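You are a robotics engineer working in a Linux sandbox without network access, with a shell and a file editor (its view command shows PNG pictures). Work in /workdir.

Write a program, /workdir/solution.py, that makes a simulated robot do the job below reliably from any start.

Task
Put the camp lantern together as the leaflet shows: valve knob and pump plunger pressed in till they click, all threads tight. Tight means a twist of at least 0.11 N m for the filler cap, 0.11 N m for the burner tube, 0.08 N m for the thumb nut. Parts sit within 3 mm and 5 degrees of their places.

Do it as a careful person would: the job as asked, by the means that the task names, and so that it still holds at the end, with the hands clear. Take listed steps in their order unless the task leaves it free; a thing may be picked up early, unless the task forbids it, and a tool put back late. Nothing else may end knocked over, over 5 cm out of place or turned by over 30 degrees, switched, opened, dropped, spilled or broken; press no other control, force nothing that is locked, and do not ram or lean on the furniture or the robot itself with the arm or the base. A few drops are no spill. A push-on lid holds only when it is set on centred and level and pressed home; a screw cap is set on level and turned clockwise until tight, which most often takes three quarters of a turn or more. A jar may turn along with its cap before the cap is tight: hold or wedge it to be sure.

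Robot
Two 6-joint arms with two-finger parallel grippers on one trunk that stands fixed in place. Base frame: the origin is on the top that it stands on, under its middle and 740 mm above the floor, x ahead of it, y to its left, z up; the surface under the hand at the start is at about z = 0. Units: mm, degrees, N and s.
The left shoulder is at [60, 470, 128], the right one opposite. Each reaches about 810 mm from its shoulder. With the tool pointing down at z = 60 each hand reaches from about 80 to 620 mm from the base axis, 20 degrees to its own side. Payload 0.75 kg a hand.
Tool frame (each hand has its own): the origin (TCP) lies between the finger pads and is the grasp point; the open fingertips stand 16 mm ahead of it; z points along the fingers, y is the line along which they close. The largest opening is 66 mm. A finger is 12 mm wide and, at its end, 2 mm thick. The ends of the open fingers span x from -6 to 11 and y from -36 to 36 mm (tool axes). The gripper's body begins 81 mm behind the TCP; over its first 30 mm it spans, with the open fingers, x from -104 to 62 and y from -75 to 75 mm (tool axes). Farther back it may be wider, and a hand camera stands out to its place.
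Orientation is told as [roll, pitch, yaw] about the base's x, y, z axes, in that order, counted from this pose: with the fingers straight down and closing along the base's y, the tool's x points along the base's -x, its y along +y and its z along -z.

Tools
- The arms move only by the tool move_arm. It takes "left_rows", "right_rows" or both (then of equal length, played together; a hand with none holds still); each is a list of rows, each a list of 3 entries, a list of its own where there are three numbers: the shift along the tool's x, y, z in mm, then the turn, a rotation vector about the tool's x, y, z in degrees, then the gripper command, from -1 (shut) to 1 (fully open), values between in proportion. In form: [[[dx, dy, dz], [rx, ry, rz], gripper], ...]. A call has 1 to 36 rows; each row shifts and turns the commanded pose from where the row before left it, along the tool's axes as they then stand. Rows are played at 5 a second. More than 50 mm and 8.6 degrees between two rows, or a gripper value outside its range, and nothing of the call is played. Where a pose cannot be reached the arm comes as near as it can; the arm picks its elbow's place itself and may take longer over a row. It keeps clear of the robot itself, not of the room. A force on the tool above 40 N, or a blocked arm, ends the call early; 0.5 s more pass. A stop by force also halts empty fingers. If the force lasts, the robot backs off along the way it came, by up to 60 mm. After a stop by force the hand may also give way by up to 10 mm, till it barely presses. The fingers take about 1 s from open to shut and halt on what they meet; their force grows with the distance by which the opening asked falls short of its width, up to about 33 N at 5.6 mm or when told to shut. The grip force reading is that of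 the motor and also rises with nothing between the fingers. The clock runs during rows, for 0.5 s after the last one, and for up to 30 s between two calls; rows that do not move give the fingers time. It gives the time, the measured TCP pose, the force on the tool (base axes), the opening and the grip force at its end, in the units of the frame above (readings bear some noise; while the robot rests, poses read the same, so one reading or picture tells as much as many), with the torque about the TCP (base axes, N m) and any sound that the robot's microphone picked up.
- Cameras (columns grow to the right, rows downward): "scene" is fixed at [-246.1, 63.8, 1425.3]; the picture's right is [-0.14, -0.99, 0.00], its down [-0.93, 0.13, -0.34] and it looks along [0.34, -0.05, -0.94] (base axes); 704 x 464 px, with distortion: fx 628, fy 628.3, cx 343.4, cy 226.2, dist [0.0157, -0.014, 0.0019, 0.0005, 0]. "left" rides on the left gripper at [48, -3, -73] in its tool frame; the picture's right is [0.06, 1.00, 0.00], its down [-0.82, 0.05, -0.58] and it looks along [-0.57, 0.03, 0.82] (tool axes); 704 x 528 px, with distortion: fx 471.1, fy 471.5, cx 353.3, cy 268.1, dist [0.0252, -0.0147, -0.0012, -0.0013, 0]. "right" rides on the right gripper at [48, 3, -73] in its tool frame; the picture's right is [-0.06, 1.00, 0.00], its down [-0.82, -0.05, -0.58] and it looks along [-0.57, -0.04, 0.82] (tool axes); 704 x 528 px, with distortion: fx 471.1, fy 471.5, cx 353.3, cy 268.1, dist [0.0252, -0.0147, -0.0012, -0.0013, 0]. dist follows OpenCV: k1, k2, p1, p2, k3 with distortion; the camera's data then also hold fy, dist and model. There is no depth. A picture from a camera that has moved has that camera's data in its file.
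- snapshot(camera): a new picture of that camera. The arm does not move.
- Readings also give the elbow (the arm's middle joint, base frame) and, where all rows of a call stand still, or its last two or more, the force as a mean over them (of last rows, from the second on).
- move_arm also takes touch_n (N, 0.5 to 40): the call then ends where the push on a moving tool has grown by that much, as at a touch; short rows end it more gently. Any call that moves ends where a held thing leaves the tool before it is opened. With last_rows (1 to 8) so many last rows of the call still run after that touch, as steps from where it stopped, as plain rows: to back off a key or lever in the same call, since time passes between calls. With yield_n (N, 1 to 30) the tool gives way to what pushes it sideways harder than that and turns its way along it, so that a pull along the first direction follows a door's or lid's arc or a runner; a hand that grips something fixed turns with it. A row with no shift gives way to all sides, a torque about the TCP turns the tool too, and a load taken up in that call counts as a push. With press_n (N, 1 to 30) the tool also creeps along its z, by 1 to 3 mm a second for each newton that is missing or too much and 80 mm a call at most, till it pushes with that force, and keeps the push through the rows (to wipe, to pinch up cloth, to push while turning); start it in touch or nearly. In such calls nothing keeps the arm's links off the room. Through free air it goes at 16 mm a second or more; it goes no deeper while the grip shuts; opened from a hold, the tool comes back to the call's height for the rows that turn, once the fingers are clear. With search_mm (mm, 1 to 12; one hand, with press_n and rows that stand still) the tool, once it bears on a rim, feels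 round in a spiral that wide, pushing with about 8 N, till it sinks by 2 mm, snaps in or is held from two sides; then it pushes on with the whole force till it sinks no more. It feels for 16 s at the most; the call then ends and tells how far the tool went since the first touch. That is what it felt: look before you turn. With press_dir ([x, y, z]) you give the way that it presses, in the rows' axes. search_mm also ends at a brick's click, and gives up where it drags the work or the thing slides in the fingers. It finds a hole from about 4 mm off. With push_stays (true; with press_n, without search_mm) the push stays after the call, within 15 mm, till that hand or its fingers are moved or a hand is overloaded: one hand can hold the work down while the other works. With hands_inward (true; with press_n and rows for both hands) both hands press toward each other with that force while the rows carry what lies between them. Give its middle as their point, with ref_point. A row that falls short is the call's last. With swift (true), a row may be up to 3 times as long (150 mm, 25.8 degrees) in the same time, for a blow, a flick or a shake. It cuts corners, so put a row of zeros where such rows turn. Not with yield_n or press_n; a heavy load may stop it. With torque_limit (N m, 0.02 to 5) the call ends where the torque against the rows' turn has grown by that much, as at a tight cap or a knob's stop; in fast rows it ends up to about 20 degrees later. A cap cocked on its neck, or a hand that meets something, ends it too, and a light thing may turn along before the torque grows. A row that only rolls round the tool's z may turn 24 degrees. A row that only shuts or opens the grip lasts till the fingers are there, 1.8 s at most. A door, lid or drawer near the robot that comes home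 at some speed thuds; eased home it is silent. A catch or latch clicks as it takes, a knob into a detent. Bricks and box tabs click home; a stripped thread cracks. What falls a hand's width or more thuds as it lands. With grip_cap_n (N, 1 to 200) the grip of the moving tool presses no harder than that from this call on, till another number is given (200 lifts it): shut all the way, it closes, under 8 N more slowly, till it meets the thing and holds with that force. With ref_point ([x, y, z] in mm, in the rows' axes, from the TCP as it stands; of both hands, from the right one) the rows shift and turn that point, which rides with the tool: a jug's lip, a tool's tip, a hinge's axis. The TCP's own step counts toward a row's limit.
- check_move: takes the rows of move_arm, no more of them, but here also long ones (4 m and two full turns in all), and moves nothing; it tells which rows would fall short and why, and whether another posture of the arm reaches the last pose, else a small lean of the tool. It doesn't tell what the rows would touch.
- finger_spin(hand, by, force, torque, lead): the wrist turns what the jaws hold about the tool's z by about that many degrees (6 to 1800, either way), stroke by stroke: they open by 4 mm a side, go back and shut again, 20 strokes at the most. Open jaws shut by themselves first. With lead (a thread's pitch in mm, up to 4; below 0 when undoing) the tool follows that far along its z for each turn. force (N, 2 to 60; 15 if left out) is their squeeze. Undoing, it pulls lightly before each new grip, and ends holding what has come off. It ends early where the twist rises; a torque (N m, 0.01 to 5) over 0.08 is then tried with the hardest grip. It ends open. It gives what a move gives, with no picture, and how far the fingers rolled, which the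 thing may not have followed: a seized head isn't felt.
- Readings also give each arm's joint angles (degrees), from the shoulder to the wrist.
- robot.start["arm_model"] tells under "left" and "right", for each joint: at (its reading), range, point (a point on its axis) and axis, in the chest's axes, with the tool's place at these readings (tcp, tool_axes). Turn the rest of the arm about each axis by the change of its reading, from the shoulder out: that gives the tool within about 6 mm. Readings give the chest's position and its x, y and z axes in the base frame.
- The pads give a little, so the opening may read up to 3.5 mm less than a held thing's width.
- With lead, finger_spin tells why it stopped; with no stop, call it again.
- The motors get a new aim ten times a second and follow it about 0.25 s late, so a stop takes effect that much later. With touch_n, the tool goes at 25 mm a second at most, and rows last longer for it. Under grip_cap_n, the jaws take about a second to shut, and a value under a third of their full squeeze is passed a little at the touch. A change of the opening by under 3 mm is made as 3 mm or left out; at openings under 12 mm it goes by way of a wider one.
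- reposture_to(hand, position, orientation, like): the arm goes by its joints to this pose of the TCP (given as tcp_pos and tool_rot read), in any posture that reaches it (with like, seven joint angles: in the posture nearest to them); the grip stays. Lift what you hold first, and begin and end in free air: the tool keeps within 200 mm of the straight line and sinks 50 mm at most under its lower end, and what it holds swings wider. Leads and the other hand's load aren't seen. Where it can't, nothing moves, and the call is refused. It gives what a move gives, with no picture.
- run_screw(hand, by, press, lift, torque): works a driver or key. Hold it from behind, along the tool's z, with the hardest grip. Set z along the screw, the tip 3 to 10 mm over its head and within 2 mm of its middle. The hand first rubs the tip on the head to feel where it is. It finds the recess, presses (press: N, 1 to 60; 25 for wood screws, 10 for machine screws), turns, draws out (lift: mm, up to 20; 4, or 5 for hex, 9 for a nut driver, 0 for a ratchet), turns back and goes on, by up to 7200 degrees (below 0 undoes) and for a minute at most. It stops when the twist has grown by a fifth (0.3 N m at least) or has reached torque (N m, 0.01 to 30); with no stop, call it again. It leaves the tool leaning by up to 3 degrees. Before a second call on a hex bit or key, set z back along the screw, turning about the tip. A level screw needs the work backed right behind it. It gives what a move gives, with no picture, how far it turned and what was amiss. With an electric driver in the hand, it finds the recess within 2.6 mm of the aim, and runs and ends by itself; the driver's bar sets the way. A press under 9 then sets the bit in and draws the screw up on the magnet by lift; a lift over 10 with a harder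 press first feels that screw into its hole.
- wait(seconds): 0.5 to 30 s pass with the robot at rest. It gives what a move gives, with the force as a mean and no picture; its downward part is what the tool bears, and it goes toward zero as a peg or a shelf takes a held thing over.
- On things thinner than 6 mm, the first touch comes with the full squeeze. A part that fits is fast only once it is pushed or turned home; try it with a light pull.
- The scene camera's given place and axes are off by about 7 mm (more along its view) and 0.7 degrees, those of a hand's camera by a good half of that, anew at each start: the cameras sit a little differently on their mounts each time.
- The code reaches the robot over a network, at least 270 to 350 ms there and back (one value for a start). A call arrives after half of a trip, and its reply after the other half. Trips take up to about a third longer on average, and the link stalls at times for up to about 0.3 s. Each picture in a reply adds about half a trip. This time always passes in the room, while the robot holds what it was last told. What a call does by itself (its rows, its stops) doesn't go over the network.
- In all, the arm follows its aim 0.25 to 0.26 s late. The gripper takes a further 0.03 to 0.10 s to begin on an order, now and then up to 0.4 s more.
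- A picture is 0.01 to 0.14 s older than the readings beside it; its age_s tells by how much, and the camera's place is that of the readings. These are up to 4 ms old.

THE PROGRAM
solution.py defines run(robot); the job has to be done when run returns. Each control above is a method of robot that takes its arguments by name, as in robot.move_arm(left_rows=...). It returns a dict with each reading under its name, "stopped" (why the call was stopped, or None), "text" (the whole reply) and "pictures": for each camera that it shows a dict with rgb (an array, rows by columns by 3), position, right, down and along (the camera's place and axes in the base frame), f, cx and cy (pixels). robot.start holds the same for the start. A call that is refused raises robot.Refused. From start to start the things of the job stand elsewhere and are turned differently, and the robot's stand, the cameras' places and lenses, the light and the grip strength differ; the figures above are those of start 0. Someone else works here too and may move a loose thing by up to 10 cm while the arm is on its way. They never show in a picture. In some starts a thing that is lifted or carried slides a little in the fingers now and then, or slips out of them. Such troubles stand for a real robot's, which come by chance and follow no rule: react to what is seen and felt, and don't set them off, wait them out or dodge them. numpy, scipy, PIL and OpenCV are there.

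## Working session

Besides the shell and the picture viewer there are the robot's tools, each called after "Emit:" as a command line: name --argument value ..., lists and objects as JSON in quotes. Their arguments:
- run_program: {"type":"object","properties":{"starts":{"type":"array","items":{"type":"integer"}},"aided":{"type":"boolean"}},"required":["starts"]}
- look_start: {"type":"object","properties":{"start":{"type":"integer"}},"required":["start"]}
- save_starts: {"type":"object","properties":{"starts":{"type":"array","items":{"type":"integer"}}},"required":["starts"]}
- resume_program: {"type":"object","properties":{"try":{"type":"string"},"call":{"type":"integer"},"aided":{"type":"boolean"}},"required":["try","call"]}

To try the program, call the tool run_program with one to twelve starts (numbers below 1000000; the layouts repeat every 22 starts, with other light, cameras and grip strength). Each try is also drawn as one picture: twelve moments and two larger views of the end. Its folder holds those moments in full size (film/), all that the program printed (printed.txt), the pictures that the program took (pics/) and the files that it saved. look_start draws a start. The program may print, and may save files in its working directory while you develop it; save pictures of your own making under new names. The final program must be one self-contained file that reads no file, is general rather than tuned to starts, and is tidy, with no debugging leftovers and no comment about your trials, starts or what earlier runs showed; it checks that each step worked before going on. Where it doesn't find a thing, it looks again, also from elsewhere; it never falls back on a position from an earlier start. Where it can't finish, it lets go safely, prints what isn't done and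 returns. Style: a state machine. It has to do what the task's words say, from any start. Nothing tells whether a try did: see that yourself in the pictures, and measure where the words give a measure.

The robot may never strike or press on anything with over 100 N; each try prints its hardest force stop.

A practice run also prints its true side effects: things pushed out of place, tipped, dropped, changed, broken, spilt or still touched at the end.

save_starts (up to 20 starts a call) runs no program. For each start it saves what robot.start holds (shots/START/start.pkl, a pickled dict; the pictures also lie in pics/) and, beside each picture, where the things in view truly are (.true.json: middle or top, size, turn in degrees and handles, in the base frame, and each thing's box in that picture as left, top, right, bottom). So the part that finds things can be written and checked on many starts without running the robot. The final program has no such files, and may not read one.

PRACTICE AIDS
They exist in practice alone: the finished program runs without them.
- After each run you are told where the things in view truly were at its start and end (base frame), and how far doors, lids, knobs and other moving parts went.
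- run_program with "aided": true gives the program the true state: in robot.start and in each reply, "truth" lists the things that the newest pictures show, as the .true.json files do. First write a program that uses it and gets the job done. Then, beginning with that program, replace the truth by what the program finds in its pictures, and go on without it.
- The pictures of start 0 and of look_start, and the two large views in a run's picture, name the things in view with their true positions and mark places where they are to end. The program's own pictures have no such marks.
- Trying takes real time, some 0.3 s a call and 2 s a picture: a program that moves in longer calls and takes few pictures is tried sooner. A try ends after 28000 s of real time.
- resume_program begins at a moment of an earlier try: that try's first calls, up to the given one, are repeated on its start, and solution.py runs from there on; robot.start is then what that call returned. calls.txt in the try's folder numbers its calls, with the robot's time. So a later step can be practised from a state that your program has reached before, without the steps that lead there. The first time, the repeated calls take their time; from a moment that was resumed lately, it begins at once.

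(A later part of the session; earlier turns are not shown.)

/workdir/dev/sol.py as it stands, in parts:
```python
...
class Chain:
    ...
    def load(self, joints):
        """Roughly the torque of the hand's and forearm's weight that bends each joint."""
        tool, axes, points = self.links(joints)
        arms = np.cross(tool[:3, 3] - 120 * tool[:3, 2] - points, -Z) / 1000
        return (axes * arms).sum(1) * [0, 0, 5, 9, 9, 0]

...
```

View /workdir/dev/hidden035.png

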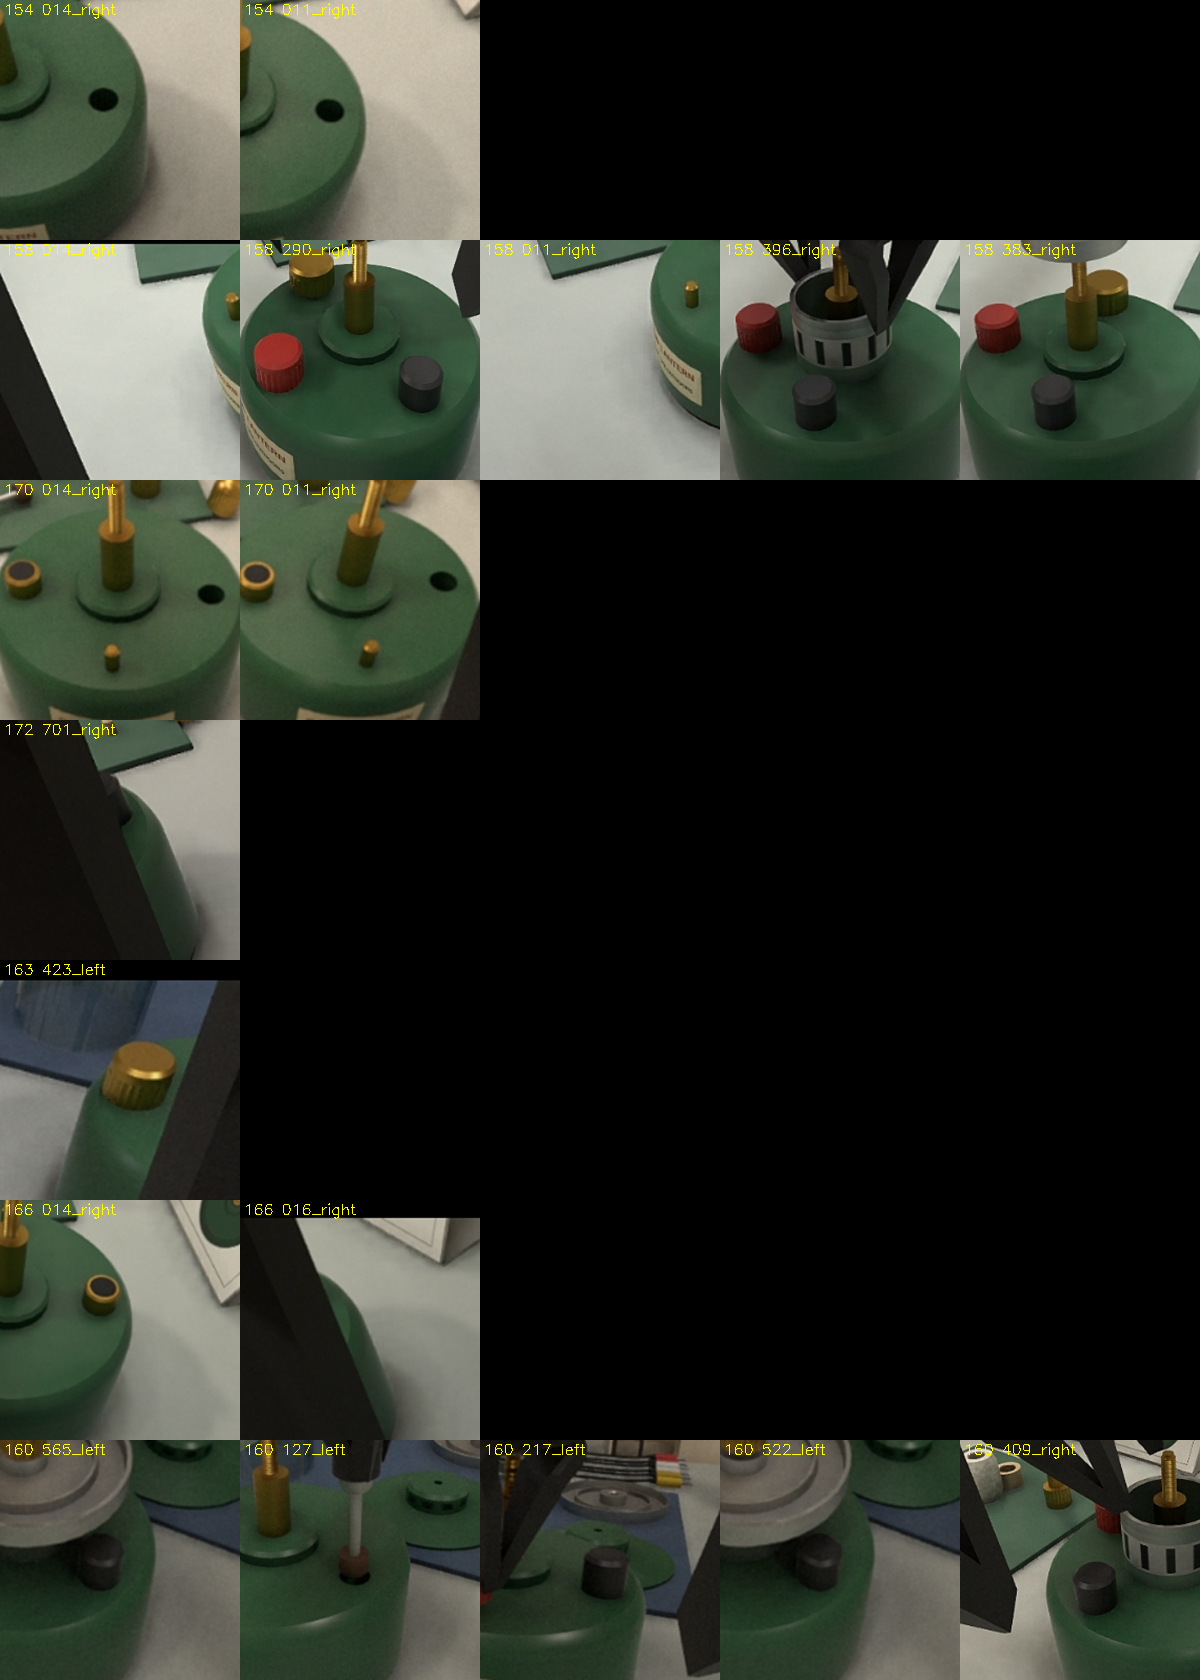

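```bash
cd /workdir && cat > dev/t50.py <<'E'
import json, glob, sys, re, os, numpy as np, cv2
cases = [(154,280,-89,-23,53),(170,300,-102,-27,53),(172,322,-115,-1,53),(166,345,-123,158,-53)]
rows=[]
for s,x,y,yaw,off in cases:
    a=np.radians(yaw); out=np.array([np.cos(a),np.sin(a),0])*np.sign(off)
    p=np.array([x,y,80.])+out*53
    num=lambda f:int(os.path.basename(f).split('_')[0])
    cand=[]
    for f in glob.glob(f'runs/035_start{s}/pics/*.json'):
        if not 280<num(f)<1100: continue
        c=json.load(open(f))
        if 'position' not in c or 'scene' in f: continue
        d=p-np.array(c['position']); z=d@c['along']
        if z<60: continue
        u=c['cx']+c['f']*(d@c['right'])/z; v=c['cy']+c['f']*(d@c['down'])/z
        if not(60<u<640 and 40<v<420): continue
        im=cv2.imread(f.replace('.json','.png')); r=int(c['f']*62/z)
        im=cv2.copyMakeBorder(im,500,500,500,500,cv2.BORDER_CONSTANT)
        t=cv2.resize(im[int(v)+500-r:int(v)+500+r,int(u)+500-r:int(u)+500+r],(220,220),interpolation=cv2.INTER_CUBIC)
        if c['down'][2]>0: t=t[::-1,::-1].copy()
        m=t[70:170,60:160].astype(float); green=((m[...,1]>m[...,2]*1.25)&(m[...,1]>m[...,0]*1.15)).mean()
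        cv2.putText(t,f"{s} {os.path.basename(f)[:-5]}",(3,14),0,0.5,(0,255,255),1)
        if num(f)<520: cand.append((green,num(f),t))
    cand=sorted(sorted(cand,key=lambda c:-c[0])[:6],key=lambda c:c[1])
    tiles=[c[2] for c in cand]
    tiles+= [np.zeros((220,220,3),np.uint8)]*(6-len(tiles))
    rows.append(np.hstack(tiles))
cv2.imwrite('dev/hidden035b.png',np.vstack(rows))
E
python dev/t50.py
```

```text
(no output)
```

View /workdir/dev/hidden035b.png

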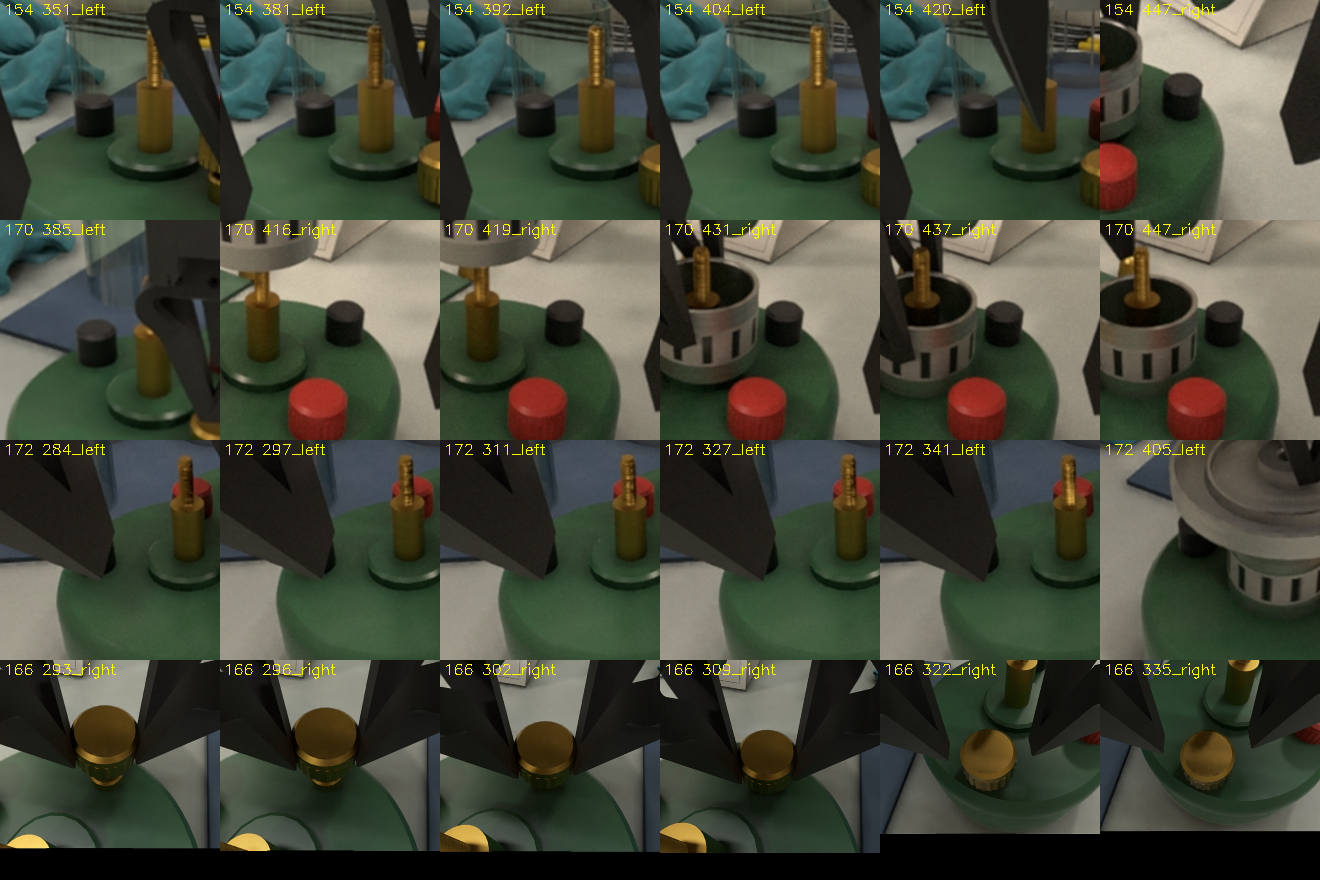

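```bash
cd /workdir && sed -n '2205,2724p' solution.py
```

```text
    # Where a part is aimed in one attempt after another, in case the cameras are a little off.
    AIMS = [(0, 0, 0), (0, 0, 0), (1.7, 0, 0), (-1.7, 0, 0), (0, 1.7, 0), (0, -1.7, 0)]
    SURE = 0.08                             # N m by which a single reading has to pass a thread's twist

    def __init__(self, robot):
        chains = [Chain(robot.start, side) for side in ("right", "left")]
        self.world = World(chains)
        self.arms = right, left = [Arm(robot, self.world, chain) for chain in chains]
        right.other, left.other = left, right
        self.planner, self.fitter = (Planner(self.world, self.arms, spare) for spare in (1, 0))
        self.eyes = Eyes(self.world, self.arms)
        self.tank = self.world["tank"]
        self.todo = [TANK, *LEAFLET[:3], TANK, *LEAFLET[3:]]    # the tank can be slid till the collar hides its post
        self.begin_part()

    def begin_part(self):
        self.leg = self.stance = None
        self.watchers, self.gripped = [], 0
        self.troubles = self.plans = self.turned = 0
        self.cleared = collections.Counter()    # how often each other part was set aside for this one
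        self.fast = False       # the part has clicked, or its thread is tight
        self.pulled = False     # it has had its last turn by its foot

    @property
    def part(self):
        return self.leg.part if self.leg else self.todo[0]

    @property
    def body(self):
        return self.world[self.part.name]

    @property
    def arm(self):
        return self.leg.arm

    def run(self, state):
        while state:
            try:
                state = state()
            except Exception as trouble:
                print(f"{self.todo[0].name if self.todo else 'at the end'}: {trouble}")
                self.troubles += 1
                state = self.recover if self.troubles <= self.MOST_TROUBLES else self.give_up

    # States: getting a part.

    def survey(self):
        self.eyes.survey()
        return self.plan

    def plan(self):
        """Find what is missing and choose the next carry."""
        if not self.todo:
            return self.inspect
        if not self.tank.known:
            return self.survey
        self.plans += 1
        if self.plans > self.MOST_PLANS:
            return self.give_up
        self.planner.chance = self.fitter.chance = np.clip(self.troubles - 1, 0, 3)
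        part = self.todo[0]
        self.eyes.find_missing([self.tank, self.world[part.name]])
        if self.leg and self.arm.held:
            return self.unload if self.troubles % 2 == 0 else self.deliver
        if part is TANK:
            self.leg = self.planner.station(self.todo) if self.plans < 5 else None
            return self.approach if self.leg else self.advance
        self.leg = None
        if self.entered() and (part.clicks or part.twist):
            self.leg = cheapest(self.fitter.seatings(part))
        movable = [other for other in self.todo[1:]
                   if self.cleared[other.name] < 2 and self.world[other.name] not in self.eyes.missed]
        for planner in (self.planner, self.fitter):
            self.leg = self.leg or planner.next_leg(part) or planner.clearing(part, movable)
        if self.leg is None:
            self.eyes.doubt_surroundings(self.body)
            raise Trouble("no hand can take it where it lies")
        return self.approach

    def approach(self):
        """Hover over the part and make sure of where it is."""
        arm, body = self.arm, self.body
        before = self.world.middle(body)
        arm.other.travel(arm.other.park, rest=0)
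        arm.asked, self.watchers = arm.OPEN, [arm]
        arm.travel(arm.joints_for(self.stance_at(arm, self.world.where(body), self.leg.hold).backed))
        if body.parent is self.tank:
            if not self.eyes.at_lantern([arm], body, (0.5, 0.5, 2, 1, 1, 0), 3):
                self.eyes.lost.add(body)
        else:
            self.eyes.confirm(arm, body)
        if self.eyes.lost or norm(self.world.middle(body) - before) > 12:
            return self.plan
        return self.push_home if self.part.clicks and self.entered() else self.pick

    def pick(self):
        arm, body = self.arm, self.body
        entered, mounted = self.entered(), body.parent is self.tank
        self.grasp(arm, self.leg.hold)
        if body is self.tank:
            return self.slide_tank
        if entered and self.part.twist:
            return self.tighten
        if body.name == self.todo[0].name:
            self.turned, self.fast = 0, False
        arm.lift(max(10, self.planner.clear_height(self.part) - self.height()) if mounted else 30)
        return self.deliver

    def slide_tank(self):
        """The tank is too heavy to carry, so it is drawn over the table by its post."""
        arm = self.arm
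        arm.haul(self.leg.rest @ inverse(self.tank.local))
        self.release(None, standing(self.world.where(self.tank)), (3, 3, 0.05, 0.02, 0.02, 5))
        self.eyes.confirm(arm, self.tank)
        return self.plan

    def deliver(self):
        self.arm.other.travel(self.arm.other.park, rest=0)
        self.check_hold(self.arm)
        if self.leg.onward:
            return self.hand_over
        return self.carry if self.leg.rest is None else self.set_down

    def hand_over(self):
        giver, taker, body, onward = self.arm, self.arm.other, self.body, self.leg.onward
        meeting = self.fitter.meeting(body, replace(self.leg, hold=self.present_hold()), onward)
        if meeting is None:
            return self.unload
        giver.travel(giver.joints_for(meeting.tool))
        self.check_hold(giver)
        taker.asked = taker.OPEN
        taker.travel(taker.joints_for(self.stance_at(taker, self.world.where(body), onward.hold).backed))
        if not self.eyes.confirm(taker, body):
            raise Trouble("the other hand does not see it")
        self.grasp(taker, onward.hold)
        opening, self.leg = self.leg.hold.opening, onward
        giver.set_fingers(min(opening + 8, giver.OPEN))
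        giver.slide(giver.tool @ pose(-Z * 60))
        giver.set_fingers(giver.OPEN)
        return self.deliver

    def unload(self):
        """Choose a rest for a part that is of no use as it is held."""
        self.leg = self.fitter.setting_aside(
            self.part, [Leg(self.part, self.arm, self.present_hold(), 0)]) or self.leg
        if self.leg.rest is None:
            raise Trouble("there is no place to put it down")
        return self.set_down

    def set_down(self):
        arm, body, rest = self.arm, self.body, self.leg.rest
        room, hold = Room(self.world, without=[body], extra=arm.other.skin()), self.present_hold()
        self.stance = (self.planner.leaving(arm, body, rest, hold, room)
                       or self.fitter.leaving(arm, body, rest, hold, room))
        if self.stance is None:
            raise Trouble("the hand has no room to put it down")
        frame = self.stance.tool @ body.local
        arm.travel(arm.joints_for(self.stance.raised))
        self.check_hold(arm)
        tool = frame @ inverse(body.local)
        arm.slide(pose(Z * 9) @ tool, 0.3)
        arm.settle(pose(Z * 6) @ tool, within=2)
        arm.sink(pose(-Z * 5) @ tool)
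        self.release(None, pose(rest[:3, 3], frame[:3, :3]), (2, 2, 0.05, 0.02, 0.02, 2))
        self.cleared[body.name] += 1
        self.eyes.confirm(arm, body)
        return self.plan

    # States: fitting a part.

    def carry(self):
        """Bring the part over its place, and the free hand to where it can watch."""
        arm, part = self.arm, self.part
        self.stance = self.fitter.seating(arm, part, self.present_hold())
        if self.stance is None:
            return self.unload
        arm.travel(arm.joints_for(self.stance.raised))
        swept = np.vstack([arm.skin(tool @ turn(Z * roll), arm.OPEN)
                           for tool in (self.stance.tool, self.stance.raised, self.stance.backed)
                           for roll in (range(0, 360, 30) if part.twist else (0,))])
        merit = self.eyes.witness_merit(arm, self.tool_for(self.spin(), part.gate + 4) @ self.body.local)
        posted = self.eyes.post(arm.other, self.planner.seat(part, part.gate - 20)[:3, 3], swept, merit)
        self.watchers = [arm, arm.other] if posted else [arm]
        return self.insert

    def insert(self):
        """Line the part up with its place and lower it past the rim; where it bears, lift it and try again."""
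        arm, part, aim = self.arm, self.part, self.spin()
        end = self.planner.release_height(part, self.present_hold())
        mouth = max(part.gate, end)
        arm.heard = []
        self.watch(shifted=1.5, slid=1)
        if self.height() > mouth + 14:
            self.align(aim, self.height() - 4, 1.6)
            arm.slide(self.tool_for(aim, mouth + 8))
        if end > part.gate:
            return self.let_down
        for shift in self.AIMS:
            aim = pose(carry(turn(Z * (arm.heading_to(arm.tool[:3, 3]) + 45 * self.troubles)), shift)) @ self.spin()
            self.align(aim, mouth, 0.7)
            self.sink_to(aim, part.gate - 5)
            self.watch(shifted=0.7, slid=1, pushed=True)
            if self.entered():
                break
            arm.ease()
            arm.lift(mouth + 6 - self.height())
            self.watch(shifted=0.7, slid=1.5)
            if self.offset()[3] > 10:
                return self.unload
        else:
            raise Trouble("it does not go on")
        if self.height() > end + 12 and not part.twist:
            arm.slide(self.tool_for(aim, end + 5), 0.2)
        self.sink_to(aim, end - 3)
        return self.tighten if part.twist else self.leave

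    def let_down(self):
        """A part that cannot be held right to its seat slides the last bit, and drifts toward the fingers."""
        end = self.planner.release_height(self.part, self.present_hold())
        aim = pose(1.1 * unit((self.world.middle(self.body) - self.arm.tool[:3, 3]) * [1, 1, 0])) @ self.spin()
        self.align(aim, end, 0.7)
        self.sink_to(aim, end)
        return self.leave

    def leave(self):
        self.release(self.tank, self.world.where(self.body), (1.5, 1.5, 1.5, 2, 2, 2))
        return self.push_home if self.part.clicks else self.check

    def push_home(self):
        """Press on the part's top with the shut fingertips till it clicks."""
        arm, body = self.arm, self.body
        if not self.eyes.at_lantern(self.watchers, body, (0.3, 0.3, 1, 0.5, 0.5, 0), 2) or not self.entered():
            return self.check
        top = carry(self.world.where(body), Z * body.shape.height)
        tool = pose(top + Z * 20, (swing(arm.tool[:3, 2], -Z) @ arm.tool)[:3, :3])
        if not arm.clicked:
            arm.slide(pose(Z * 6) @ tool)
            arm.set_fingers(0, 10)
            arm.settle(tool, within=1.2)
            for force in (10, 20, 30):
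                arm.press(force, 2.4)
                if arm.clicked:
                    break
            arm.press(1, 2)
            arm.ease()
            arm.withdraw(Z * (tool[2, 3] + 20 - arm.tool[2, 3]))
            arm.set_fingers(arm.OPEN)
        self.fast = arm.clicked
        return self.check

    def tighten(self):
        """Turn the part by one stroke of the wrist."""
        arm = self.arm
        if self.turned > self.MOST_TURN:
            self.turned = self.CAUGHT
            raise Trouble("its thread does not get tight")
        if self.needs_regrip(100):
            self.regrip()
        before = arm.roll
        reply = arm.press(3, 0.2 + (150 - before) / 75, 150 - before, torque_limit=0.1)
        self.turned += max(arm.roll - before, 30)
        return self.snug if reply["stopped"] or arm.net_twist > 0.05 else self.tighten

    def snug(self):
        """Go on in small steps and measure the twist; the fingers slip before the thread suffers."""
        arm, part, twists, self.fast = self.arm, self.part, [], False
        steps, mean = (5, 0.1) if part.foot else (10, 0.11)
        while not self.fast and len(twists) < 14 and (len(twists) < 3 or max(twists[-3:]) > 0.06):
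            if self.needs_regrip(150):
                self.regrip()
            arm.press(3, 0.2, 10)
            twists.append(arm.net_twist)
            self.turned += 10
            if twists[-1] > 0.25 and self.turned < 400 and self.offset()[2] > 2.2:
                return self.back_off
            self.fast = len(twists) > 2 and (sorted(twists)[-2] > part.twist + self.SURE
                                             or sum(twists[-steps:]) / steps > mean)
        return self.leave if self.fast else self.tighten

    def back_off(self):
        """A thread that binds at its start is cocked: turn it back and let the part right itself."""
        self.arm.press(3, 0.8, max(-60, -165 - self.arm.roll))
        self.regrip()
        return self.tighten

    def pull_tight(self):
        """The fingers slip early on a thin shaft, so they take its foot from the side and swing it further."""
        arm, body, self.pulled = self.arm, self.body, True
        self.leg = replace(self.leg, hold=holds([self.part.foot], (-45,))[0])
        arm.travel(arm.joints_for(self.stance_at(arm, self.world.where(body), self.leg.hold).backed))
        self.grasp(arm, self.leg.hold)
        tool, foot = arm.tool, self.world.where(body)[:3, 3]
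        swung = (arm.chain.joints_for(turned_about(tool, foot, turn(Z * -angle))) for angle in range(0, 29, 4))
        arm.follow(list(itertools.takewhile(lambda joints: joints is not None, swung)), 0.25, rest=1)
        return self.leave

    def check(self):
        """See that the part sits in its place, and has clicked or is tight."""
        world, body, part = self.world, self.body, self.part
        left_at = world.where(body)
        world.put(body, self.planner.seat(part), (0.3, 0.3, 0, 0.3, 0.3, 0), self.tank)
        play = 1.5 if part.name in ("lantern globe", "globe guard") else 0.2
        if not self.eyes.at_lantern(self.watchers, body, (play, play, 2, 1, 1, 0), 3):
            world.put(body, left_at, np.zeros(6), self.tank)
            if not self.eyes.at_lantern(self.watchers, body, (2, 2, 3, 3, 3, 0), 3):
                world.put(body, left_at, np.zeros(6))
                self.eyes.lost.add(body)
                raise Trouble("it is not on the lantern")
        if not self.seated(part):
            raise Trouble("it does not sit in its place")
        if (part.clicks or part.twist) and not self.fast:
            raise Trouble("it has not clicked" if part.clicks else "it is not tight")
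        return self.pull_tight if part.foot and not self.pulled else self.advance

    def advance(self):
        self.todo.pop(0)
        self.begin_part()
        return self.plan

    # States: trouble, and the end.

    def recover(self):
        """Bring the hands clear, and see what they still hold."""
        for arm in self.arms:
            arm.ease()
        for arm in sorted(self.arms, key=lambda arm: arm.held is not None):
            if arm.held is self.tank:
                self.world.put(self.tank, standing(self.world.where(self.tank)), (3, 3, 0.05, 0.02, 0.02, 5))
            elif arm.held and self.turned and self.entered():
                self.put_on_thread()
            elif arm.held:
                arm.rest(5)
                if arm.opening < max(1, self.leg.hold.width - 5) or not self.eyes.in_hand(arm, pushed=True):
                    self.eyes.write_off(arm.held)
            if arm.held and norm(self.offset()[:2]) < 30:
                self.lift_clear(arm)
            if not arm.held and arm.asked < arm.OPEN:
                arm.set_fingers(min(max(arm.opening + 10, arm.asked), arm.OPEN))
                arm.withdraw(-55 * arm.tool[:3, 2])
                arm.set_fingers(arm.OPEN)
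        return self.plan

    def give_up(self):
        """Put down what is held, bring the hands clear and say what is left."""
        self.fitter.chance = 3
        steps = [self.recover, lambda: self.leg and self.arm.held and self.unload()()] * 3
        for step in steps + [functools.partial(arm.travel, arm.park) for arm in self.arms]:
            try:
                step()
            except Exception as trouble:
                print(f"while letting go: {trouble}")
        if self.todo:
            print("Not done:", ", ".join(part.name for part in self.todo if part is not TANK))

    def inspect(self):
        """Look the finished lantern over from both sides."""
        for arm in self.arms:
            arm.travel(arm.park, rest=0)
        views = [arm.look() for arm in self.arms
                 if self.eyes.post(arm, self.world.middle(self.tank) + Z * 70, arm.other.skin())]
        doubts, lantern = {self.tank: (2, 2, 0, 0, 0, 2)}, self.planner.lantern()
        self.eyes.track(views, doubts, lantern)
        if self.eyes.finder.turn_tank(views, 60):
            self.eyes.track(views, doubts, lantern)
        amiss = [part.name for part in LEAFLET for score, seen in [self.world.score(views, self.world[part.name])]
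                 if seen > 0.6 and score < 0.15]
        print("Not in its place any more: " + ", ".join(amiss) if amiss else "The lantern is put together.")
        return self.finish

    def finish(self):
        for arm in self.arms:
            arm.travel(arm.park)

    # Holding and letting go.

    def stance_at(self, arm, frame, hold, near=None):
        body = self.body
        room = Room(self.world, self.planner.lantern() if body.parent is self.tank else (), [body], arm.other.skin())
        rise = 0 if body.parent is arm.other.chain else 30
        for planner in (self.planner, self.fitter):
            stance = planner.stance(arm, body, frame, hold, room, rise, near=near)
            if stance:
                return stance
        raise Trouble("the hand has no room there")

    def grasp(self, arm, hold):
        body = self.body
        self.stance = self.stance_at(arm, self.world.where(body), hold, arm.tool)
        own = inverse(self.world.where(body)) @ self.stance.tool
        arm.asked = hold.opening
        arm.slide(self.stance.tool @ pose(-Z * 26), 0.8, rest=2)
        if not self.eyes.confirm(arm, body, 0.4):
            raise Trouble("it is gone from under the hand")
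        self.close_on(arm, self.world.where(body) @ own, hold)

    def close_on(self, arm, tool, hold):
        """Go down on the part from just over it, and shut the fingers."""
        body = self.body
        arm.settle(tool @ pose(Z * max(-22, (inverse(tool) @ arm.tool)[2, 3])), within=1.2)
        arm.slide(tool @ pose(-Z * 2), 0.3)
        arm.settle(tool, within=0.8)
        arm.set_fingers(0, self.part.squeeze)
        self.gripped = arm.opening
        if not max(0.8, hold.width - 4.5) < arm.opening < hold.width + 3.5:
            if not body.held:
                self.eyes.lost.add(body)
            raise Trouble("the fingers did not close on it")
        self.world.put(body, self.world.where(body), (1, 1, 1, 2, 2, 2), arm.chain)

    def check_hold(self, arm):
        if not self.eyes.in_hand(arm):
            raise Trouble("it is not in the fingers as it should be")

    def present_hold(self):
        return Hold(inverse(self.body.local), self.leg.hold.width)

    def lift_clear(self, arm):
        """Raise the held part off the lantern; if it will not come, it is taken to be stuck there."""
        rise = self.planner.clear_height(self.part) - self.height()
        try:
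            if rise > 0:
                arm.withdraw(Z * rise)
        except Trouble:
            self.world.put(self.body, self.world.where(self.body), (2, 2, 2, 2, 2, 0), self.tank)
            self.eyes.lost.update((self.tank, self.body))

    def put_on_thread(self):
        """Take the part to ride on the lantern again, somewhere along its thread."""
        seat = self.planner.seat(self.part, self.part.seat[2] + 2)
        self.world.put(self.body, seat, (0.3, 0.3, 0, 0.3, 0.3, 0), self.tank)

    def let_go(self, opening):
        """Take back the push and open the fingers; both at once where a tight part is about to pop out."""
        if self.turned and self.arm.opening < self.gripped - 0.7:
            self.arm.asked = opening
        self.arm.ease()
        self.arm.set_fingers(opening)

    def needs_regrip(self, most_roll):
        """Whether the wrist is near the end of its roll, or the part is working its way out of the fingers."""
        return self.arm.roll > most_roll or self.arm.opening < self.gripped - 1.2

    def regrip(self):
        """Let go of a threaded part, roll the wrist back above it and take hold anew."""
        arm, body, hold = self.arm, self.body, self.leg.hold
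        self.put_on_thread()
        self.let_go(hold.width + 8)
        room, tool = Room(self.world, self.planner.lantern(), [body]), arm.tool
        roll = max((-150, -165, -135, -120, -105), key=lambda roll: min(
            3, room.clearance(arm.chain, tool @ turn(Z * (roll - arm.roll)), hold.opening)))
        arm.withdraw(Z * 25)
        arm.asked = hold.opening
        arm.roll_to(roll)
        if not self.eyes.at_lantern(self.watchers, body, (0, 0, 2, 0.5, 0.5, 0), 2):
            self.eyes.write_off(body)
            raise Trouble("it has not taken on its thread")
        level = (swing(arm.tool[:3, 2], -Z) @ arm.tool)[:3, :3]
        self.close_on(arm, pose(self.world.where(body)[:3, 3] + Z * hold.frame[2, 3], level), hold)

    def release(self, parent, frame, doubt):
        arm = self.arm
        self.world.put(self.body, frame, doubt, parent)
        self.let_go(self.leg.hold.width + 8 if self.fast else self.leg.hold.opening)
        arm.withdraw(-(norm(self.stance.backed[:3, 3] - self.stance.tool[:3, 3]) + 8) * arm.tool[:3, 2])
        arm.set_fingers(arm.OPEN)

    # Lining a part up with its seat.

    def offset(self, part=None):
        """A part's shift from its seat, and its tilt."""
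        part = part or self.part
        frame = self.world.where(self.world[part.name])
        return np.r_[frame[:3, 3] - self.planner.seat(part)[:3, 3], tilt_of(frame)]

    def height(self):
        return self.part.seat[2] + self.offset()[2]

    def entered(self):
        offset = self.offset()
        if self.turned >= self.CAUGHT and norm(offset[:3]) < 20:    # then the lantern is what has shifted
            return True
        return (self.part is not TANK and norm(offset[:2]) < 4 and offset[3] < 9
                and self.part.seat[2] - 5 < self.height() < self.part.gate - 2.5)

    def seated(self, part):
        offset = self.offset(part)
        return norm(offset[:2]) < 3 and abs(offset[2]) < 2.8 and offset[3] < 5

    def spin(self):
        """How the held part is to be turned at its seat. The hand makes up for a tilt, unless it has to roll."""
        frame = pose(rot=(self.stance.tool @ self.body.local)[:3, :3])
        return frame if self.part.twist else swing(frame[:3, 2], Z) @ frame

    def tool_for(self, aim, height):
        return pose(self.planner.seat(self.part, height)[:3, 3]) @ aim @ inverse(self.body.local)

    def watch(self, shifted, slid, pushed=False):
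        """Look at the held part, which may have shifted in the fingers, and at the lantern."""
        doubt = shifted * np.array((1, 1, 1, 2, 2, 2))
        if not self.eyes.at_lantern(self.watchers, self.body, doubt, slid, pushed):
            raise Trouble("it is not in the fingers as it should be")

    def align(self, aim, height, within):
        """Hold the part just over where it would be at some height."""
        for _ in range(3):
            tool = self.arm.over(self.tool_for(aim, height), 4)
            self.arm.settle(tool, self.body.local[:3, 3], 0.8 * within)
            self.watch(shifted=0.3, slid=0.3)
            tool = self.arm.over(self.tool_for(aim, height), 4)
            miss = (self.world.where(self.body) - tool @ self.body.local)[:2, 3]
            if norm(miss) < 1.3 * within:
                return

    def sink_to(self, aim, height):
        self.arm.sink(self.tool_for(aim, height), self.body.local[:3, 3])


def run(robot):
    job = Job(robot)
    job.run(job.survey)
```

```bash
cd /workdir && cmp solution.py runs/035_start154/solution.py && cmp solution.py dev/final.py && echo "solution.py is the tested clean build"
```

```text
solution.py is the tested clean build
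```

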